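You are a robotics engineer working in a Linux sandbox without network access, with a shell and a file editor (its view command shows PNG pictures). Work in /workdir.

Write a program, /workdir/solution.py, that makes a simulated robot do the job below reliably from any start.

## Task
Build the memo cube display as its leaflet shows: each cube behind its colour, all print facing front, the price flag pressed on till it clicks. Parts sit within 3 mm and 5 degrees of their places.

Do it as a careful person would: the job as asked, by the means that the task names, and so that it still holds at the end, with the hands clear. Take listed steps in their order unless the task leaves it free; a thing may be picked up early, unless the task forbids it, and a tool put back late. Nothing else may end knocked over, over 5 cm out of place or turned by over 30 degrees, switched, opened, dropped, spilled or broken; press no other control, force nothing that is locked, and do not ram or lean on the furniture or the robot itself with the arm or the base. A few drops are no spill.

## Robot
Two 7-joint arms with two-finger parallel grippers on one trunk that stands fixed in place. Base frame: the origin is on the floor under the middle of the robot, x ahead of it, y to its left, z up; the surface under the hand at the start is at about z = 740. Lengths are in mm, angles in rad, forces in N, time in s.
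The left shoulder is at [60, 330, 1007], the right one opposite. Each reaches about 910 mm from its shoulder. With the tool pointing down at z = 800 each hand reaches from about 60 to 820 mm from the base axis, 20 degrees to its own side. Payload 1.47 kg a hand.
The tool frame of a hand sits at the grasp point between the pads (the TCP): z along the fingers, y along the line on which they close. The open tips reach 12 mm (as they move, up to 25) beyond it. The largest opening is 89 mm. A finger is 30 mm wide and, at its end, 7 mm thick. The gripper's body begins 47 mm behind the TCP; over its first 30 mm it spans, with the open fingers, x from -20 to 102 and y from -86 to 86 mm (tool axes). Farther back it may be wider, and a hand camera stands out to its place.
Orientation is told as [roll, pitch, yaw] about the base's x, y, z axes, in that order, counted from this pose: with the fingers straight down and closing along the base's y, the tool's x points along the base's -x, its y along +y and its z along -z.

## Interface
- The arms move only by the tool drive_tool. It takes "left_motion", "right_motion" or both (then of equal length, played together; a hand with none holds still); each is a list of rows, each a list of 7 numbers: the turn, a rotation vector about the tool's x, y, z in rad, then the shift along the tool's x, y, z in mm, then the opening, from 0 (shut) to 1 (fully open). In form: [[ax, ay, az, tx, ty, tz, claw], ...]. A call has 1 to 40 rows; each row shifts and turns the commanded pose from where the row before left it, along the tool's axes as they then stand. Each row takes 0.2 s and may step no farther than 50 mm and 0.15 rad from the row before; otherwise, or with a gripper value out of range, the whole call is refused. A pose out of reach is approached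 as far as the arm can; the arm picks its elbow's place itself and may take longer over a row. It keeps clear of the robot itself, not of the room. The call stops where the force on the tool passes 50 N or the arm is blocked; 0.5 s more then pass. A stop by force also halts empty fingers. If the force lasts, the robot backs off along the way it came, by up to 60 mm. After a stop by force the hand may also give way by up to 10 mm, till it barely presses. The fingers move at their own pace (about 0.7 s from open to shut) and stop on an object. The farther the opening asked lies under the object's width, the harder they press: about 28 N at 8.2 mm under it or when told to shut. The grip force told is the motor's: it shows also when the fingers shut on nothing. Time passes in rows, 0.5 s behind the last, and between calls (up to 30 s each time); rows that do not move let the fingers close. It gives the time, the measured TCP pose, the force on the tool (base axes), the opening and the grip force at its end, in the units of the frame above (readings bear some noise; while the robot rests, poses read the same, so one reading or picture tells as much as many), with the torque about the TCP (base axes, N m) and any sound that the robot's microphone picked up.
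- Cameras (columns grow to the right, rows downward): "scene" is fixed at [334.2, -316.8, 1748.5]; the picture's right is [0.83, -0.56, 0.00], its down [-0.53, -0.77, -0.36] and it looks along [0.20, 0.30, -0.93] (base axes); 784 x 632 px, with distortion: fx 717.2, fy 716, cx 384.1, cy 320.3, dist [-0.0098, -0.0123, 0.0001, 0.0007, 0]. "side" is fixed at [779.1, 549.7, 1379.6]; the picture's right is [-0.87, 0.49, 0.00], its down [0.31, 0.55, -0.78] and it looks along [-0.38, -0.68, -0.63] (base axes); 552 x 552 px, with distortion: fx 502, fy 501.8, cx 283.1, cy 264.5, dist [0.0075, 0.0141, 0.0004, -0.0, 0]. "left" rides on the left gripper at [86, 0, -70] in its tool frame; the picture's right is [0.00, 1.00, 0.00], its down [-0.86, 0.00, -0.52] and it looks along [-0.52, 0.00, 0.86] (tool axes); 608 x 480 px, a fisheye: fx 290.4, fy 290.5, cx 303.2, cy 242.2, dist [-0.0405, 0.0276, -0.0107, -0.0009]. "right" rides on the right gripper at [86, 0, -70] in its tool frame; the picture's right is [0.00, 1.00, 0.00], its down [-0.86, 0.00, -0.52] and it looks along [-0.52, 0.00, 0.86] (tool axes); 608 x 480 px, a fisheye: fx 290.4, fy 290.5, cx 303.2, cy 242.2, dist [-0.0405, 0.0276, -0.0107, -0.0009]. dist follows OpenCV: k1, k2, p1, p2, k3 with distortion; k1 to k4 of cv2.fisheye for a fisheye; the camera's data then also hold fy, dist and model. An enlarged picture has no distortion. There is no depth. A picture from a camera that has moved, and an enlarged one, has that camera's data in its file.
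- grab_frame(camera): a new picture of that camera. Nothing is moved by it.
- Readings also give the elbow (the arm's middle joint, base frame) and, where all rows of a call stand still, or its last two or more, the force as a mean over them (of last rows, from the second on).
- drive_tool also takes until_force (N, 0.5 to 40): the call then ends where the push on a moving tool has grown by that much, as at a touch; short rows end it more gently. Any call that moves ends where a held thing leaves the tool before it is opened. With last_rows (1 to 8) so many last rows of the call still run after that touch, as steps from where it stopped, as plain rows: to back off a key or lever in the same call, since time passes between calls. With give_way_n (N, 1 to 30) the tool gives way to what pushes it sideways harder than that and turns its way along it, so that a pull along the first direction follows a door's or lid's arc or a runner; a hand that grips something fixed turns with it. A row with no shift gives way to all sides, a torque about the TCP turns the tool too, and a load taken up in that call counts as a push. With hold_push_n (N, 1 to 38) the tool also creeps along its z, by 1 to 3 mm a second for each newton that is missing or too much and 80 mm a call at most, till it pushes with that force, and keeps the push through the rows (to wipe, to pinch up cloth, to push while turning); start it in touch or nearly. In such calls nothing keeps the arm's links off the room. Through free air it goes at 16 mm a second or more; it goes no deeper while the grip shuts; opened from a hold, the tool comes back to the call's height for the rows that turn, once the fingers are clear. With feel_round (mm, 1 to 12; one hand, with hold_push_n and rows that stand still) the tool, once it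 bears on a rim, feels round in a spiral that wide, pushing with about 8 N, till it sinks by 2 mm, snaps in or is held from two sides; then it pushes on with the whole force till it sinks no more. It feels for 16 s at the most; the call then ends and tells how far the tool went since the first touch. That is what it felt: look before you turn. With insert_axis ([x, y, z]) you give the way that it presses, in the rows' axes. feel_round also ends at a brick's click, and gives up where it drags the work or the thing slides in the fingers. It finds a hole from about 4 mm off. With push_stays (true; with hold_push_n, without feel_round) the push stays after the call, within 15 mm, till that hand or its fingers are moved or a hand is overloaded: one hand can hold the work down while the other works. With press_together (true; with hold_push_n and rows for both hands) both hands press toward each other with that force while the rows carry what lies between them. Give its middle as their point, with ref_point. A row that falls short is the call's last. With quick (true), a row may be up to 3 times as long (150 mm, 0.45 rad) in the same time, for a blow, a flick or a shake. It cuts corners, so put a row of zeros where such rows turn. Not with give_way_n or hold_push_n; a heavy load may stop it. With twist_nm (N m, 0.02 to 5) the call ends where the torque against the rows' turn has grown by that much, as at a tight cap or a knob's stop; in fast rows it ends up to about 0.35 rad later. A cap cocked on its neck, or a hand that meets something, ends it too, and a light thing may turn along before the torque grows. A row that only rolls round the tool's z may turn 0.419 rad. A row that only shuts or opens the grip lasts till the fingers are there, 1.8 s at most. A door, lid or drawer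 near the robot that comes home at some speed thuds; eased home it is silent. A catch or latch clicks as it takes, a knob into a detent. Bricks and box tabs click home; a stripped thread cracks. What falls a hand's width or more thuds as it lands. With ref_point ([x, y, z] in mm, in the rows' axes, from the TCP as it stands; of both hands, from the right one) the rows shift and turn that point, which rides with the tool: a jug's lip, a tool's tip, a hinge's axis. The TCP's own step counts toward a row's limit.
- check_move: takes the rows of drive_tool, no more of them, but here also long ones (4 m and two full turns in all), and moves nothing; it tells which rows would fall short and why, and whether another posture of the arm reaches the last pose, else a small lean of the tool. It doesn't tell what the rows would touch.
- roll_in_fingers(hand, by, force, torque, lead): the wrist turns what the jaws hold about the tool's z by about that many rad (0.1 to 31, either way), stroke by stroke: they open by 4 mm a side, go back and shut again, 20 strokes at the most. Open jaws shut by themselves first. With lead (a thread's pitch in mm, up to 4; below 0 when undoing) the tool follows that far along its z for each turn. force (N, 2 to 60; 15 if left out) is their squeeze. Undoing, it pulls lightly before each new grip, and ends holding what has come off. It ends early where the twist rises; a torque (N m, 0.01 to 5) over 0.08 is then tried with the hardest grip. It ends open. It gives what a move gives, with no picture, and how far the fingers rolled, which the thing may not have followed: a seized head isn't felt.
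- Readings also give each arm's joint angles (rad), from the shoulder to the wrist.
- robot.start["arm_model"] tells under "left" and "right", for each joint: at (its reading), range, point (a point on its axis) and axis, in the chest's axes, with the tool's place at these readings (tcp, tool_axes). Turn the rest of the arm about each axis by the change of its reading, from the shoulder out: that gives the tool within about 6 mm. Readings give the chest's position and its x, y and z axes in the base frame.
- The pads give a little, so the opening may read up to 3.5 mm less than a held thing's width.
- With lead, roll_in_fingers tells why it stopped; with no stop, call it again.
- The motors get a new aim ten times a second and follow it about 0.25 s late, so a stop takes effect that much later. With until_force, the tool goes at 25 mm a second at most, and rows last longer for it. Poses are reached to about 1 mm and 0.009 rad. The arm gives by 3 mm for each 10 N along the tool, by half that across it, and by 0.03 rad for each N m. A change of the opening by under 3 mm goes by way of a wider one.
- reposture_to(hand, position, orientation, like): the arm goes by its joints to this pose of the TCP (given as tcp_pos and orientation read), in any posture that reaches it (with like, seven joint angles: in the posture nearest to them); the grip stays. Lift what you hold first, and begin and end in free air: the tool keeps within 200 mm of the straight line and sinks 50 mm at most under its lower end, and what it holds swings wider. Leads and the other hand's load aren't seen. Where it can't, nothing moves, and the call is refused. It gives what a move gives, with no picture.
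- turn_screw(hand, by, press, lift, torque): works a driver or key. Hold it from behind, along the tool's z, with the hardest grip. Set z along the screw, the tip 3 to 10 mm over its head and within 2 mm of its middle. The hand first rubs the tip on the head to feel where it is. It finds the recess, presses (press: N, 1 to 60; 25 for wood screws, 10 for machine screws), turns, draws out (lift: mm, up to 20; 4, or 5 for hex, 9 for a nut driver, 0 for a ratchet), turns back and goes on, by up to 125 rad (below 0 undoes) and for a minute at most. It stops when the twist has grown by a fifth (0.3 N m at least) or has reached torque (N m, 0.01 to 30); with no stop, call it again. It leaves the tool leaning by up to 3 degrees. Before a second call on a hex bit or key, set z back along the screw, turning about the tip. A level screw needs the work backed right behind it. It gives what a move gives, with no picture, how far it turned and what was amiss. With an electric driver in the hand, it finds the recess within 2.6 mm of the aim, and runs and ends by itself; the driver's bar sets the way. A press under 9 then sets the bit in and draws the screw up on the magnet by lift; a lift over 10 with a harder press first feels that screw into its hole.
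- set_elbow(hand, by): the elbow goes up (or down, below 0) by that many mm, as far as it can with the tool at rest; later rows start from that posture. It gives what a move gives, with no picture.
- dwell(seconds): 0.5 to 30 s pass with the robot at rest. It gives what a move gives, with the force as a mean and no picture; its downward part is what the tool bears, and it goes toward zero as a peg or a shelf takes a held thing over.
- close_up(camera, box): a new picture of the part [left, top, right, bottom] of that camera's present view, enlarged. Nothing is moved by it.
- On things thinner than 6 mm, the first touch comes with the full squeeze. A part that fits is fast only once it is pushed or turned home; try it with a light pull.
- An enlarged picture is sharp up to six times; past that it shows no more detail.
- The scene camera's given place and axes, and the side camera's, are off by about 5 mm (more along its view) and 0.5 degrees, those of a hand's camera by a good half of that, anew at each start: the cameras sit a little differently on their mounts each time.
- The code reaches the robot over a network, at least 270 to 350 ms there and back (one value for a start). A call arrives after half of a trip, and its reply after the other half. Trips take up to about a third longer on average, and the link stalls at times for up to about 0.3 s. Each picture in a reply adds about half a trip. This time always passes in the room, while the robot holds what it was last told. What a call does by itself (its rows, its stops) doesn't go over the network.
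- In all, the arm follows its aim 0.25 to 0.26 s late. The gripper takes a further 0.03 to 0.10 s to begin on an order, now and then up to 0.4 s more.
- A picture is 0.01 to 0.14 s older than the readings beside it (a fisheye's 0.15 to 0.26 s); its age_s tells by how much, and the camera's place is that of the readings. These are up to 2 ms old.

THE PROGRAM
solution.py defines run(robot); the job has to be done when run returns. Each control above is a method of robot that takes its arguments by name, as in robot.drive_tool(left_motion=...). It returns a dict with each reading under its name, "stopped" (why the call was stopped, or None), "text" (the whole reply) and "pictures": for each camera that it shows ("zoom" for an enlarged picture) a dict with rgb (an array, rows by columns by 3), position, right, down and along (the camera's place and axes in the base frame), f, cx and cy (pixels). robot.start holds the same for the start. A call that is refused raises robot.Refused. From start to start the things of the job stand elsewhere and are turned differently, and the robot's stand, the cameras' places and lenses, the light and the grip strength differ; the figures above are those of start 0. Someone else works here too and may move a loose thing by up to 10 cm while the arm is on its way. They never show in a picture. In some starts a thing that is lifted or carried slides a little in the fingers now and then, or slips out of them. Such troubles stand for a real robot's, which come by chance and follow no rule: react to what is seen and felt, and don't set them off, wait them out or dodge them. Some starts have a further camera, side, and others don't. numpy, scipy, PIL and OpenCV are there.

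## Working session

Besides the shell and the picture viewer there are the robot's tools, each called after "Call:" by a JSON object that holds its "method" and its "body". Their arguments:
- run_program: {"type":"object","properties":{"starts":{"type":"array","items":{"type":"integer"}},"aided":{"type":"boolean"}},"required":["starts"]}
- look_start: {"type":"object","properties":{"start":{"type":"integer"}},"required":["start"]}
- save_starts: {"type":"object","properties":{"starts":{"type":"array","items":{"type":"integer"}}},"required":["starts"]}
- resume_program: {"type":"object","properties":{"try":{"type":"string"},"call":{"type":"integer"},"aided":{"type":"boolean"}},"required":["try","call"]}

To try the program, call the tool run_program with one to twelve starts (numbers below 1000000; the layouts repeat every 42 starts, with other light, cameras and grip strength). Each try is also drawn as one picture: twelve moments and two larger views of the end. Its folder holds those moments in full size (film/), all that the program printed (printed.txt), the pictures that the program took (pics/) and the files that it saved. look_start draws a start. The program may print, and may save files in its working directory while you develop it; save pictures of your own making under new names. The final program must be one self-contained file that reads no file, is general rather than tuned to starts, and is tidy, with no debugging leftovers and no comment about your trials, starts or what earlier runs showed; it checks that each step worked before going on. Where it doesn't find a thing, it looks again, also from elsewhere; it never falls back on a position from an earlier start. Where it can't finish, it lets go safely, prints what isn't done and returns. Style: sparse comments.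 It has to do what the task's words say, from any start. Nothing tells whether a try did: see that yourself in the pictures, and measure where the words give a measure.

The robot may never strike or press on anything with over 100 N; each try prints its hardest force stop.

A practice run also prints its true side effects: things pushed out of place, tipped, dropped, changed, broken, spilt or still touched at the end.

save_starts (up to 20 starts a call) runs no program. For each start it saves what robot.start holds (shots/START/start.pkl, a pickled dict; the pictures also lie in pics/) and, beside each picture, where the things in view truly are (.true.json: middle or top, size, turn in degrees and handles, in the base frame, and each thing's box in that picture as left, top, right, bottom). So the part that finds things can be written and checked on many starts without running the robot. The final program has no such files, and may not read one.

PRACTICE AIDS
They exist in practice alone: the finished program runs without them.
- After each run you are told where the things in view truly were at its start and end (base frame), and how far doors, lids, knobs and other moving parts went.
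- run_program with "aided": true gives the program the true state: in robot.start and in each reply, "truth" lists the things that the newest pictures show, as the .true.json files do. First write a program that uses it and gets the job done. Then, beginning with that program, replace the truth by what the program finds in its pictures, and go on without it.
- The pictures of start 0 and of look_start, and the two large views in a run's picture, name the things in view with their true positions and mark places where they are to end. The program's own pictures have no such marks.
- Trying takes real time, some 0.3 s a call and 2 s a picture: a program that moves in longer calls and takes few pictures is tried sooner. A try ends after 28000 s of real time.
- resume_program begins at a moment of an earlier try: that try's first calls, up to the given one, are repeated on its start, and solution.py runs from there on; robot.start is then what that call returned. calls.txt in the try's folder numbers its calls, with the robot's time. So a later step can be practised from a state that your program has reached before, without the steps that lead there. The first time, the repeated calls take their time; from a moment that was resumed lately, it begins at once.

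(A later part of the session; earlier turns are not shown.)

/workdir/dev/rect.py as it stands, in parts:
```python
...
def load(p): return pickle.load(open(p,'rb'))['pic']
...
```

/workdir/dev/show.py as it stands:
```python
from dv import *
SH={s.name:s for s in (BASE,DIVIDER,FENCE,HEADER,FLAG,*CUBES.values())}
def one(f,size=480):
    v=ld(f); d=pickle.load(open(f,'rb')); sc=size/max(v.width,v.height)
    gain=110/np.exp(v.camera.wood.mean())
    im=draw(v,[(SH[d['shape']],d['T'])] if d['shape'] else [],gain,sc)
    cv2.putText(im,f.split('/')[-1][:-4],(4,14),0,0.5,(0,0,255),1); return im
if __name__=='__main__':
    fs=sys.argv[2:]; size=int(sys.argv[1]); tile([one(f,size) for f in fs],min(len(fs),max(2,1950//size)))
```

```bash
cd /workdir && F='facing|carry|post |  click|check|inspect|patches|flips|cal |spot base'; dev/lg 021_start0 240 | grep -vE "$F" | sed -n '/DROPPED/,$p' | awk '/peck/{n++; if(n>4) next} !/peck/{n=0} {print}' | cut -c1-200 | head -150
```

```text
[60] DROPPED divider 23 29 [ 516. -151.  854.]
[60] TROUBLE the divider was let go
[63] ==== divider 124
[69] hunt divider 0.66 err [147.4, 160.3, 22.0] -109 tilt 0 119.0
[75] hunted 0.44 err [145.7, 161.1, 26.2] 68 tilt 0 81.0
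[75] hunt divider 0.64 err [145.5, 62.4, 14.2] 76 tilt 0 109.0
[81] hunted 0.34 err [146.9, 61.7, 11.8] 77 tilt 0 113.0
[88] options [((3.9), 'r', [0.0, 0.0, 39.0], (3.0)), ((4.5), 'r', [0.0, 0.0, 39.0], (3.0)), ((6.5), 'r', [4.0, 0.0, 41.0], (3.0))]
[97] grip 2.7 24.6 [-0.4 -0.2  0.3] [ 0.21 -0.19  0.09] [-0.21 -0.22 -0.04]
[102] base right 0.9 0.9 [ 0.12  0.27 -0.32] [-0.02  0.04  0.01]
[103] base left 0.76 0.76 [1.28 0.05 0.12] [-0.05 -0.12 -0.05]
[104] in hand 0.79 [ 0.94 -0.34  0.12] [-0.29 -0.44 -0.15] err [0.7, -0.0, -0.1] 0 tilt 0
[109]   peck (0, 0) [[1.3, -0.1, 21.2], [1.3, -0.1, 21.3]] False [ 0.36 -0.19  0.4 ] [-0.   -0.02  0.01]
[111]   peck (0, 0) [[0.5, -0.1, 5.9], [0.5, -0.2, 6.2]] False [0.66 0.56 1.3 ] [ 0.01 -0.08 -0.  ]
[113]   peck (0, 0) [[-1.1, -0.0, 6.0], [-1.1, -0.1, 6.1]] True [-0.7   0.49  1.3 ] [-0.   -0.02 -0.03]
[115]   peck (0.8, 0) [[-0.4, -0.0, 5.9], [-0.4, -0.1, 6.0]] True [-0.83 -0.41  0.6 ] [ 0.04 -0.02  0.01]
[133] TROUBLE the divider did not go in
[135] base right 0.9 0.9 [-0.88  0.3  -0.23] [-0.01 -0.02 -0.05]
[136] base left 0.77 0.76 [ 1.47 -0.13  0.2 ] [-0.05 -0.1  -0.04]
[137] in hand 0.81 [ 0.05 -0.35 -0.03] [-0.09 -0.15  0.16] err [0.2, -0.3, -0.0] 0 tilt 0
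[142]   peck (0, 0) [[0.9, -0.4, 21.1], [0.9, -0.8, 20.8]] False [ 0.49 -0.12  0.3 ] [ 0.03  0.04 -0.01]
[144]   peck (0, 0) [[-0.7, 0.3, 6.4], [-0.7, -0.2, 6.4]] False [-0.19  0.46  2.7 ] [ 0.01 -0.08 -0.  ]
[146]   peck (0, 0) [[-0.5, 0.3, 6.5], [-0.5, -0.1, 6.4]] True [-0.85 -0.51  0.7 ] [-0.04 -0.05  0.02]
[148]   peck (0.8, 0) [[-1.1, -0.0, 6.4], [-1.1, -0.5, 6.4]] True [1.16 0.12 1.3 ] [ 0.01 -0.08 -0.01]
[166] TROUBLE the divider did not go in
[168] base right 0.9 0.9 [0.2  0.56 0.21] [ 0.   -0.02 -0.2 ]
[169] base left 0.77 0.77 [ 1.11 -0.32  0.21] [-0.05 -0.08 -0.05]
[170] in hand 0.79 [ 0.1   0.45 -0.37] [-0.04 -0.08  0.13] err [-0.4, -0.4, -0.0] 0 tilt 0
[174]   peck (0, 0) [[1.0, -0.7, 20.4], [1.0, -0.6, 20.6]] False [ 0.02  0.1  -0.1 ] [0.03 0.02 0.01]
[176]   peck (0, 0) [[-0.8, -0.4, 5.5], [-0.8, -0.4, 5.7]] False [-0.27  1.41  0.8 ] [ 0.01 -0.04 -0.02]
[178]   peck (0, 0) [[-0.7, -0.5, 5.3], [-0.7, -0.6, 5.7]] True [-0.9   0.12  1.3 ] [ 0.03 -0.02 -0.02]
[180]   peck (0.8, 0) [[-0.9, -0.6, 5.5], [-0.9, -0.7, 5.7]] True [ 1.28  0.61 -1.  ] [ 0.01 -0.08 -0.01]
[198] TROUBLE the divider did not go in
[200] base right 0.89 0.89 [-0.51  0.81 -0.23] [-0.    0.01 -0.48]
[201] base left 0.78 0.78 [1.21 0.04 0.1 ] [-0.05 -0.11 -0.07]
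[202] in hand 0.81 [-0.14 -0.46 -0.14] [ 0.01 -0.04  0.01] err [0.3, -0.2, -0.0] -0 tilt 0
[208]   peck (0, 0) [[2.2, -0.4, 21.4], [2.2, -0.6, 21.6]] False [-0.63 -0.06  0.5 ] [-0.01  0.    0.02]
[210]   peck (0, 0) [[0.2, -0.0, 5.7], [0.2, -0.2, 5.9]] False [ 0.83 -0.82  0.6 ] [-0.02 -0.07  0.03]
[212]   peck (0, 0) [[-0.2, -0.1, 5.8], [-0.2, -0.2, 6.0]] True [-0.75 -0.13  0.6 ] [-0.   -0.02  0.02]
[214]   peck (0.8, 0) [[-1.3, -0.5, 5.9], [-1.3, -0.7, 5.9]] True [ 0.  -0.   0.6] [-0.02 -0.05 -0.02]
[232] TROUBLE the divider did not go in
[234] base right 0.89 0.89 [-0.33  0.45  0.14] [ 0.01 -0.01 -0.13]
[235] base left 0.76 0.76 [ 1.29 -0.32  0.23] [-0.06 -0.08 -0.03]
[236] in hand 0.81 [-0.32  0.24  0.08] [ 0.13  0.09 -0.08] err [-0.1, -0.1, -0.1] 0 tilt 0
[242]   peck (0, 0) [[0.6, -0.3, 20.6], [0.6, -0.2, 20.7]] False [ 0.42 -0.82  0.5 ] [ 0.03 -0.01 -0.02]
[244]   peck (0, 0) [[-0.0, 0.1, 5.6], [-0.0, 0.1, 5.9]] False [ 0.59 -0.55  2.  ] [ 0.01 -0.13 -0.  ]
[246]   peck (0, 0) [[-0.8, 0.0, 5.2], [-0.8, 0.2, 5.6]] True [ 0.28 -0.99  0.6 ] [-0.02  0.04  0.01]
[248]   peck (0.8, 0) [[-1.3, -0.4, 6.1], [-1.3, -0.3, 6.0]] True [ 0.39 -0.09  0.2 ] [ 0.01 -0.01 -0.  ]
[266] TROUBLE the divider did not go in
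[268] base right 0.88 0.88 [-0.44  0.07  0.03] [ 0.01 -0.   -0.1 ]
[269] base left 0.74 0.75 [ 1.25 -0.15  0.22] [-0.06 -0.08 -0.04]
[270] in hand 0.8 [ 0.4   0.33 -0.1 ] [-0.06 -0.14  0.02] err [0.3, -0.2, -0.4] 0 tilt 0
[276]   peck (0, 0) [[0.9, 0.6, 21.4], [0.9, 0.6, 21.4]] False [ 0.16 -0.65  0.7 ] [-0.03  0.02 -0.02]
[278]   peck (0, 0) [[-0.9, 0.4, 6.1], [-0.9, 0.5, 6.1]] False [-0.47 -0.71  0.  ] [ 0.   -0.    0.03]
[280]   peck (0, 0) [[-0.2, 0.2, 5.7], [-0.2, 0.2, 5.7]] True [ 0.8  -0.08 -0.5 ] [ 0.02 -0.   -0.01]
[282]   peck (0.8, 0) [[-1.1, 0.5, 5.4], [-1.1, 0.5, 5.6]] True [ 0.47 -0.62  0.5 ] [-0.01 -0.09 -0.  ]
[300] TROUBLE the divider did not go in
[300] TROUBLE the divider is put back
[309] ==== divider 553
[317] options [((2.3), 'r', [0.0, 0.0, 39.0], (3.0)), ((4.6), 'r', [0.0, 0.0, 39.0], (3.0)), ((5.5), 'r', [4.0, 0.0, 41.0], (3.0))]
[325] grip 2.8 24.2 [-0.5  0.2 -0.2] [ 1.71 -0.29 -0.33] [0.18 0.51 0.19]
[330] base right 0.91 0.91 [-0.16  1.02  0.3 ] [-0.03 -0.05 -0.43]
[331] base left 0.78 0.78 [ 1.5   0.13 -0.01] [-0.03 -0.08 -0.08]
[332] in hand 0.82 [ 0.22 -0.17  1.05] [ 0.   -0.41 -0.02] err [0.5, -0.3, 0.0] 0 tilt 1
[336]   peck (0, 0) [[0.8, 0.1, 21.8], [0.8, 0.6, 21.8]] False [ 0.85  0.12 -1.3 ] [ 0.03 -0.01 -0.  ]
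[338]   peck (0, 0) [[0.0, -0.2, 6.3], [0.0, 0.2, 6.1]] False [-1.    0.54  3.1 ] [-0.01  0.07 -0.04]
[340]   peck (0, 0) [[0.1, -0.1, 6.2], [0.1, 0.3, 6.2]] True [-0.42 -0.52  0.1 ] [-0.    0.03 -0.01]
[342]   peck (0.8, 0) [[-0.9, -0.4, 6.1], [-0.9, 0.0, 6.1]] True [-0.16 -0.27  1.2 ] [ 0.02  0.03 -0.01]
[360] TROUBLE the divider did not go in
[362] base right 0.91 0.91 [-0.71  0.44  0.17] [-0.02 -0.02 -0.21]
[363] base left 0.78 0.78 [1.77 0.09 0.03] [-0.03 -0.06 -0.09]
[364] in hand 0.83 [-0.23 -0.13  0.11] [ 0.15 -0.09 -0.07] err [0.5, -0.7, 0.7] -0 tilt 1
[368]   peck (0, 0) [[1.6, 0.1, 21.5], [1.5, -0.2, 21.5]] False [-0.17  0.14 -0.6 ] [-0.01 -0.02 -0.01]
[370]   peck (0, 0) [[-0.6, 0.7, 6.0], [-0.6, 0.4, 6.0]] False [-0.1   0.02  0.1 ] [ 0.01 -0.    0.03]
[372]   peck (0, 0) [[-0.8, 0.7, 6.0], [-0.8, 0.4, 6.0]] True [-0.12 -0.08  0.3 ] [-0.05  0.02  0.03]
[374]   peck (0.8, 0) [[-1.0, 0.7, 6.3], [-1.0, 0.4, 6.3]] True [ 1.1  -0.14 -0.1 ] [-0.01 -0.02 -0.01]
[392] TROUBLE the divider did not go in
[394] base right 0.91 0.91 [-0.42  0.71 -0.31] [-0.01 -0.01 -0.22]
[395] base left 0.78 0.79 [ 1.48 -0.14  0.08] [-0.03 -0.06 -0.07]
[396] in hand 0.77 [-0.18  0.44 -0.4 ] [-0.05 -0.03  0.09] err [0.1, -0.1, -0.2] -0 tilt 1
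[401]   peck (0, 0) [[1.8, 0.4, 20.8], [1.8, 0.2, 20.7]] False [ 0.22 -0.87  0.1 ] [0.01 0.01 0.01]
[403]   peck (0, 0) [[-0.0, 0.0, 6.0], [-0.0, -0.1, 6.0]] False [-1.66  1.29  2.9 ] [ 0.02  0.09 -0.  ]
[405]   peck (0, 0) [[0.1, 0.2, 6.0], [0.1, -0.1, 6.0]] True [ 0.52 -0.42  0.3 ] [-0.05  0.02  0.02]
[407]   peck (0.8, 0) [[-1.2, 0.1, 6.0], [-1.2, -0.1, 6.0]] True [ 0.48  0.31 -0.2 ] [-0.01  0.01 -0.01]
[425] TROUBLE the divider did not go in
[427] base right 0.92 0.92 [-0.13  0.42  0.25] [-0.   -0.02 -0.24]
[428] base left 0.78 0.78 [ 1.49 -0.13  0.04] [-0.02 -0.04 -0.07]
[429] in hand 0.81 [ 0.09 -0.05  0.07] [-0.09  0.2  -0.15] err [0.1, -0.5, 0.2] -0 tilt 1
[434]   peck (0, 0) [[1.1, 0.1, 20.6], [1.1, -0.1, 20.4]] False [-1.16  1.27 -0.8 ] [ 0.06 -0.   -0.03]
[436]   peck (0, 0) [[-0.3, -0.1, 6.9], [-0.3, -0.4, 6.8]] False [0.07 3.67 1.79] [ 0.08  0.02 -0.09]
[438]   peck (0, 0) [[-0.7, -0.0, 5.9], [-0.7, -0.2, 5.8]] True [0.55 1.62 0.6 ] [ 0.05  0.01 -0.04]
[440]   peck (0.8, 0) [[-0.8, 0.0, 6.0], [-0.8, -0.1, 5.9]] True [0.3  0.45 0.5 ] [ 0.04 -0.02 -0.02]
[458] TROUBLE the divider did not go in
[460] base right 0.93 0.93 [-1.18  0.44  0.06] [-0.01 -0.   -0.27]
[461] base left 0.77 0.77 [ 1.32  0.17 -0.06] [-0.01 -0.05 -0.1 ]
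[462] in hand 0.65 [ 0.59  0.13 -0.25] [ 0.02 -0.1  -0.  ] err [0.5, -0.1, 0.3] 0 tilt 1
[466]   peck (0, 0) [[2.1, 0.1, 21.4], [2.1, -0.2, 21.8]] False [ 0.45  2.15 -0.3 ] [ 0.07 -0.   -0.02]
[468]   peck (0, 0) [[1.4, -0.1, 7.0], [1.4, -0.4, 7.5]] False [-0.55  3.69  1.3 ] [ 0.07  0.05 -0.11]
[470]   peck (0, 0) [[0.5, -0.3, 5.6], [0.5, -0.4, 6.1]] True [0.97 1.23 0.2 ] [ 0.01  0.01 -0.01]
[472]   peck (0.8, 0) [[-0.6, -0.3, 5.2], [-0.6, -0.4, 5.7]] True [0.34 1.15 0.2 ] [ 0.04  0.01 -0.05]
[490] TROUBLE the divider did not go in
[492] base right 0.94 0.94 [-1.27  0.72  0.17] [ 0.01 -0.   -0.26]
[493] base left 0.78 0.78 [ 1.6   0.07 -0.08] [-0.01 -0.05 -0.11]
[494] in hand 0.73 [-1.04 -0.07  0.8 ] [0.12 0.25 0.04] err [0.5, -0.1, 0.9] -0 tilt 1
[500]   peck (0, 0) [[2.6, -1.2, 27.6], [2.6, -1.3, 27.6]] True [-0.02 -0.1   0.  ] [ 0.02  0.01 -0.  ]
[502]   peck (0.8, 0) [[2.3, 0.0, 22.7], [2.3, -0.1, 22.7]] False [-0.08 -0.39  0.2 ] [ 0.01  0.02 -0.01]
[504]   peck (0, 0) [[0.2, -0.1, 6.2], [0.2, 0.2, 6.3]] False [-1.23  0.46 -0.3 ] [ 0.03 -0.02 -0.03]
[506]   peck (0, 0) [[0.5, -0.1, 6.1], [0.5, 0.2, 6.2]] True [ 0.57 -0.22  0.8 ] [-0.03  0.02 -0.01]
[526] TROUBLE the divider did not go in
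[526] TROUBLE the divider is put back
[536] ==== divider 920
[542] hunt divider 1.02 err [0.8, 0.8, -0.6] -152 tilt 90 92.0
[548] hunted 0.81 err [1.1, 0.1, 0.7] -153 tilt 90 91.0
[549] options [((3.5), 'r', [-0.0, 17.0, 12.0], 70), ((5.7), 'r', [-24.0, 23.0, 17.0], 33)]
[556] grip 69.8 28.1 [-0.5 -0.5  0.7] [-0.11 -0.28  4.37] [ 0.14 -0.11 -0.14]
[559] reposture right ((0.5282733340397808), (0.004389563406106682)) [ 2.   -1.2  -1.43  2.43  0.92  0.35  0.98] [ 220.8 -554.2 1121.5] 
[559] options [((1.0), 'l', [0.0, 0.0, 39.0], (3.0)), ((1.0), 'l', [0.0, 0.0, 39.0], (3.0)), ((4.0), 'l', [4.0, 0.0, 41.0], (3.0))]
[564] shown 0.97 [-0.65  0.15  0.94] [-0.58  0.43 -0.1 ] err [1.3, -0.5, 0.4] -0 tilt 0
[573] grip 3.4 24.8 [ 0.2 -0.4  0. ] [ 0.55  0.01 -1.37] [-0.06  0.08  0.28]
[577] reposture right ((0.9002014183276008), (0.005330416631242954)) [ 0.56 -0.13 -0.07  1.91 -0.    1.35  1.82] [  73.3 -323.2 1304.1] 
[582] base left 0.9 0.9 [-0.64 -0.05  0.13] [ 0.08 -0.01 -0.09]
[583] base right 0.83 0.83 [-0.47  0.02 -0.06] [-0.05  0.04  0.04]
[584] in hand 0.92 [ 0.2  -0.11  0.18] [ 0.16 -0.67 -0.25] err [-0.2, -0.2, 0.6] 0 tilt 1
[588]   peck (0, 0) [[0.2, -0.1, 25.5], [0.2, 0.2, 25.1]] True [-0.41  0.49 -0.  ] [ 0.03 -0.02 -0.01]
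[590]   peck (0.8, 0) [[0.9, 0.1, 19.2], [0.9, 0.4, 18.8]] False [0.67 0.78 0.1 ] [ 0.01  0.01 -0.  ]
[592]   peck (0, 0) [[-0.9, 0.2, 6.1], [-0.9, 0.5, 5.8]] True [-0.14 -0.69  0.3 ] [-0.   -0.05  0.03]
[594]   peck (0, 0) [[-1.0, 0.4, 6.1], [-1.0, 0.8, 5.8]] True [1.26 1.18 1.  ] [-0.   -0.05  0.  ]
[614] TROUBLE the divider did not go in
[616] base left 0.92 0.92 [0.04 0.81 0.2 ] [ 0.01 -0.   -0.48]
[617] base right 0.86 0.86 [-0.73  0.39 -0.24] [-0.05  0.05  0.01]
[618] in hand 0.93 [0.85 0.15 0.28] [-0.07 -0.2   0.05] err [0.8, 0.1, 0.9] -1 tilt 0
[621]   peck (0, 0) [[0.2, 0.1, 21.0], [0.2, -0.2, 21.1]] False [0.89 2.48 0.7 ] [ 0.05 -0.03 -0.01]
[623]   peck (0, 0) [[-0.6, -0.0, 5.9], [-0.6, -0.4, 6.1]] False [2.16 3.25 1.49] [ 0.07 -0.05 -0.03]
[625]   peck (0, 0) [[-0.6, -0.0, 5.9], [-0.6, -0.4, 6.1]] True [ 1.95  2.17 -0.7 ] [ 0.02 -0.07 -0.07]
[627]   peck (0.8, 0) [[-1.0, 0.0, 5.8], [-1.0, -0.3, 6.0]] True [2.09 1.84 0.3 ] [ 0.05 -0.11 -0.02]
[645] TROUBLE the divider did not go in
[647] base left 0.91 0.91 [-0.94  1.8  -0.06] [ 0.03  0.   -0.67]
[648] base right 0.85 0.85 [-0.72 -0.05 -0.19] [-0.06  0.05  0.02]
[649] in hand 0.91 [-0.46 -0.02 -0.14] [ 0.   -0.04  0.07] err [0.2, 0.2, 0.5] -0 tilt 0
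[654]   peck (0, 0) [[1.5, -0.1, 21.2], [1.5, -0.3, 21.3]] False [0.17 1.49 0.6 ] [ 0.08 -0.01 -0.04]
[656]   peck (0, 0) [[-0.3, -0.2, 5.8], [-0.3, -0.3, 5.9]] False [-0.68  0.74  1.5 ] [ 0.01 -0.01 -0.02]
[658]   peck (0, 0) [[-0.5, -0.1, 5.8], [-0.5, -0.1, 5.9]] True [-0.68  0.74  1.6 ] [ 0.01 -0.04 -0.04]
[660]   peck (0.8, 0) [[-0.8, -0.1, 5.9], [-0.8, -0.3, 6.0]] True [1.78 2.52 0.1 ] [ 0.06 -0.04 -0.06]
[678] TROUBLE the divider did not go in
[680] base left 0.93 0.93 [-0.55  0.62  0.17] [ 0.01 -0.01 -0.41]
[681] base right 0.85 0.85 [-0.88  0.02 -0.53] [-0.05  0.09  0.01]
[682] in hand 0.91 [0.35 0.28 0.15] [-0.03 -0.1  -0.1 ] err [0.7, -0.3, 0.8] -0 tilt 0
[686]   peck (0, 0) [[1.5, -0.0, 20.2], [1.5, -0.0, 20.4]] False [ 0.57 -0.81 -0.6 ] [ 0.01 -0.02  0.02]
[688]   peck (0, 0) [[-0.0, 0.4, 5.8], [-0.0, 0.2, 6.0]] False [-0.04  2.14  2.3 ] [ 0.08 -0.   -0.07]
[690]   peck (0, 0) [[-0.0, 0.3, 5.7], [-0.0, 0.3, 6.0]] True [0.04 0.81 0.5 ] [-0.01 -0.06 -0.04]
```

```bash
cd /workdir && sed -n '262,268p' runs/021_start3/calls.txt | cut -c1-330; grep -E "^\[26[3-6]\]" runs/021_start3/log.txt | cut -c1-200; python3 - <<'EOF'
import pickle
d=pickle.load(open('/workdir/shots/0/start.pkl','rb'))
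for side in ('left','right'):
    print(side, d['arm_model'][side]['range'], d['arm_model'][side].keys())
EOF
python3 dev/show.py 480 runs/021_start3/v26[25]_* runs/021_start0/v069_* runs/021_start28/v471_*hunt.pkl runs/021_start28/v477_*
```

```text
262 534.9 s close_up
263 535.8 s grab_frame
264 540.2 s drive_tool
265 540.5 s close_up
266 544.8 s drive_tool
267 545.8 s drive_tool
268 548.0 s drive_tool
[263] options [((6.4), 'r', [-28.0, -24.0, 12.0], 24), ((6.5), 'r', [28.0, -24.0, 12.0], 24), ((10.1), 'r', [28.0, -24.0, 12.0], 24)]
[264]   at r [ 586. -297.  851.] 0.08 [-0.09  0.34  0.17  1.97 -0.09  0.84  0.11]
[265] check 0.99 [-0.06 -0.04 -0.51] [-0.   -0.01  0.08]
[266] TROUBLE the right hand met something
left [[-3.05433, 3.05433], [-2.02458, 2.05949], [-3.05433, 3.05433], [-0.05236, 3.15905], [-3.05433, 3.05433], [-1.65806, 3.10669], [-3.05433, 3.05433]] dict_keys(['at', 'range', 'point', 'axis', 'slides', 'tcp', 'tool_axes'])
right [[-3.05433, 3.05433], [-2.02458, 2.05949], [-3.05433, 3.05433], [-0.05236, 3.15905], [-3.05433, 3.05433], [-1.65806, 3.10669], [-3.05433, 3.05433]] dict_keys(['at', 'range', 'point', 'axis', 'slides', 'tcp', 'tool_axes'])
```

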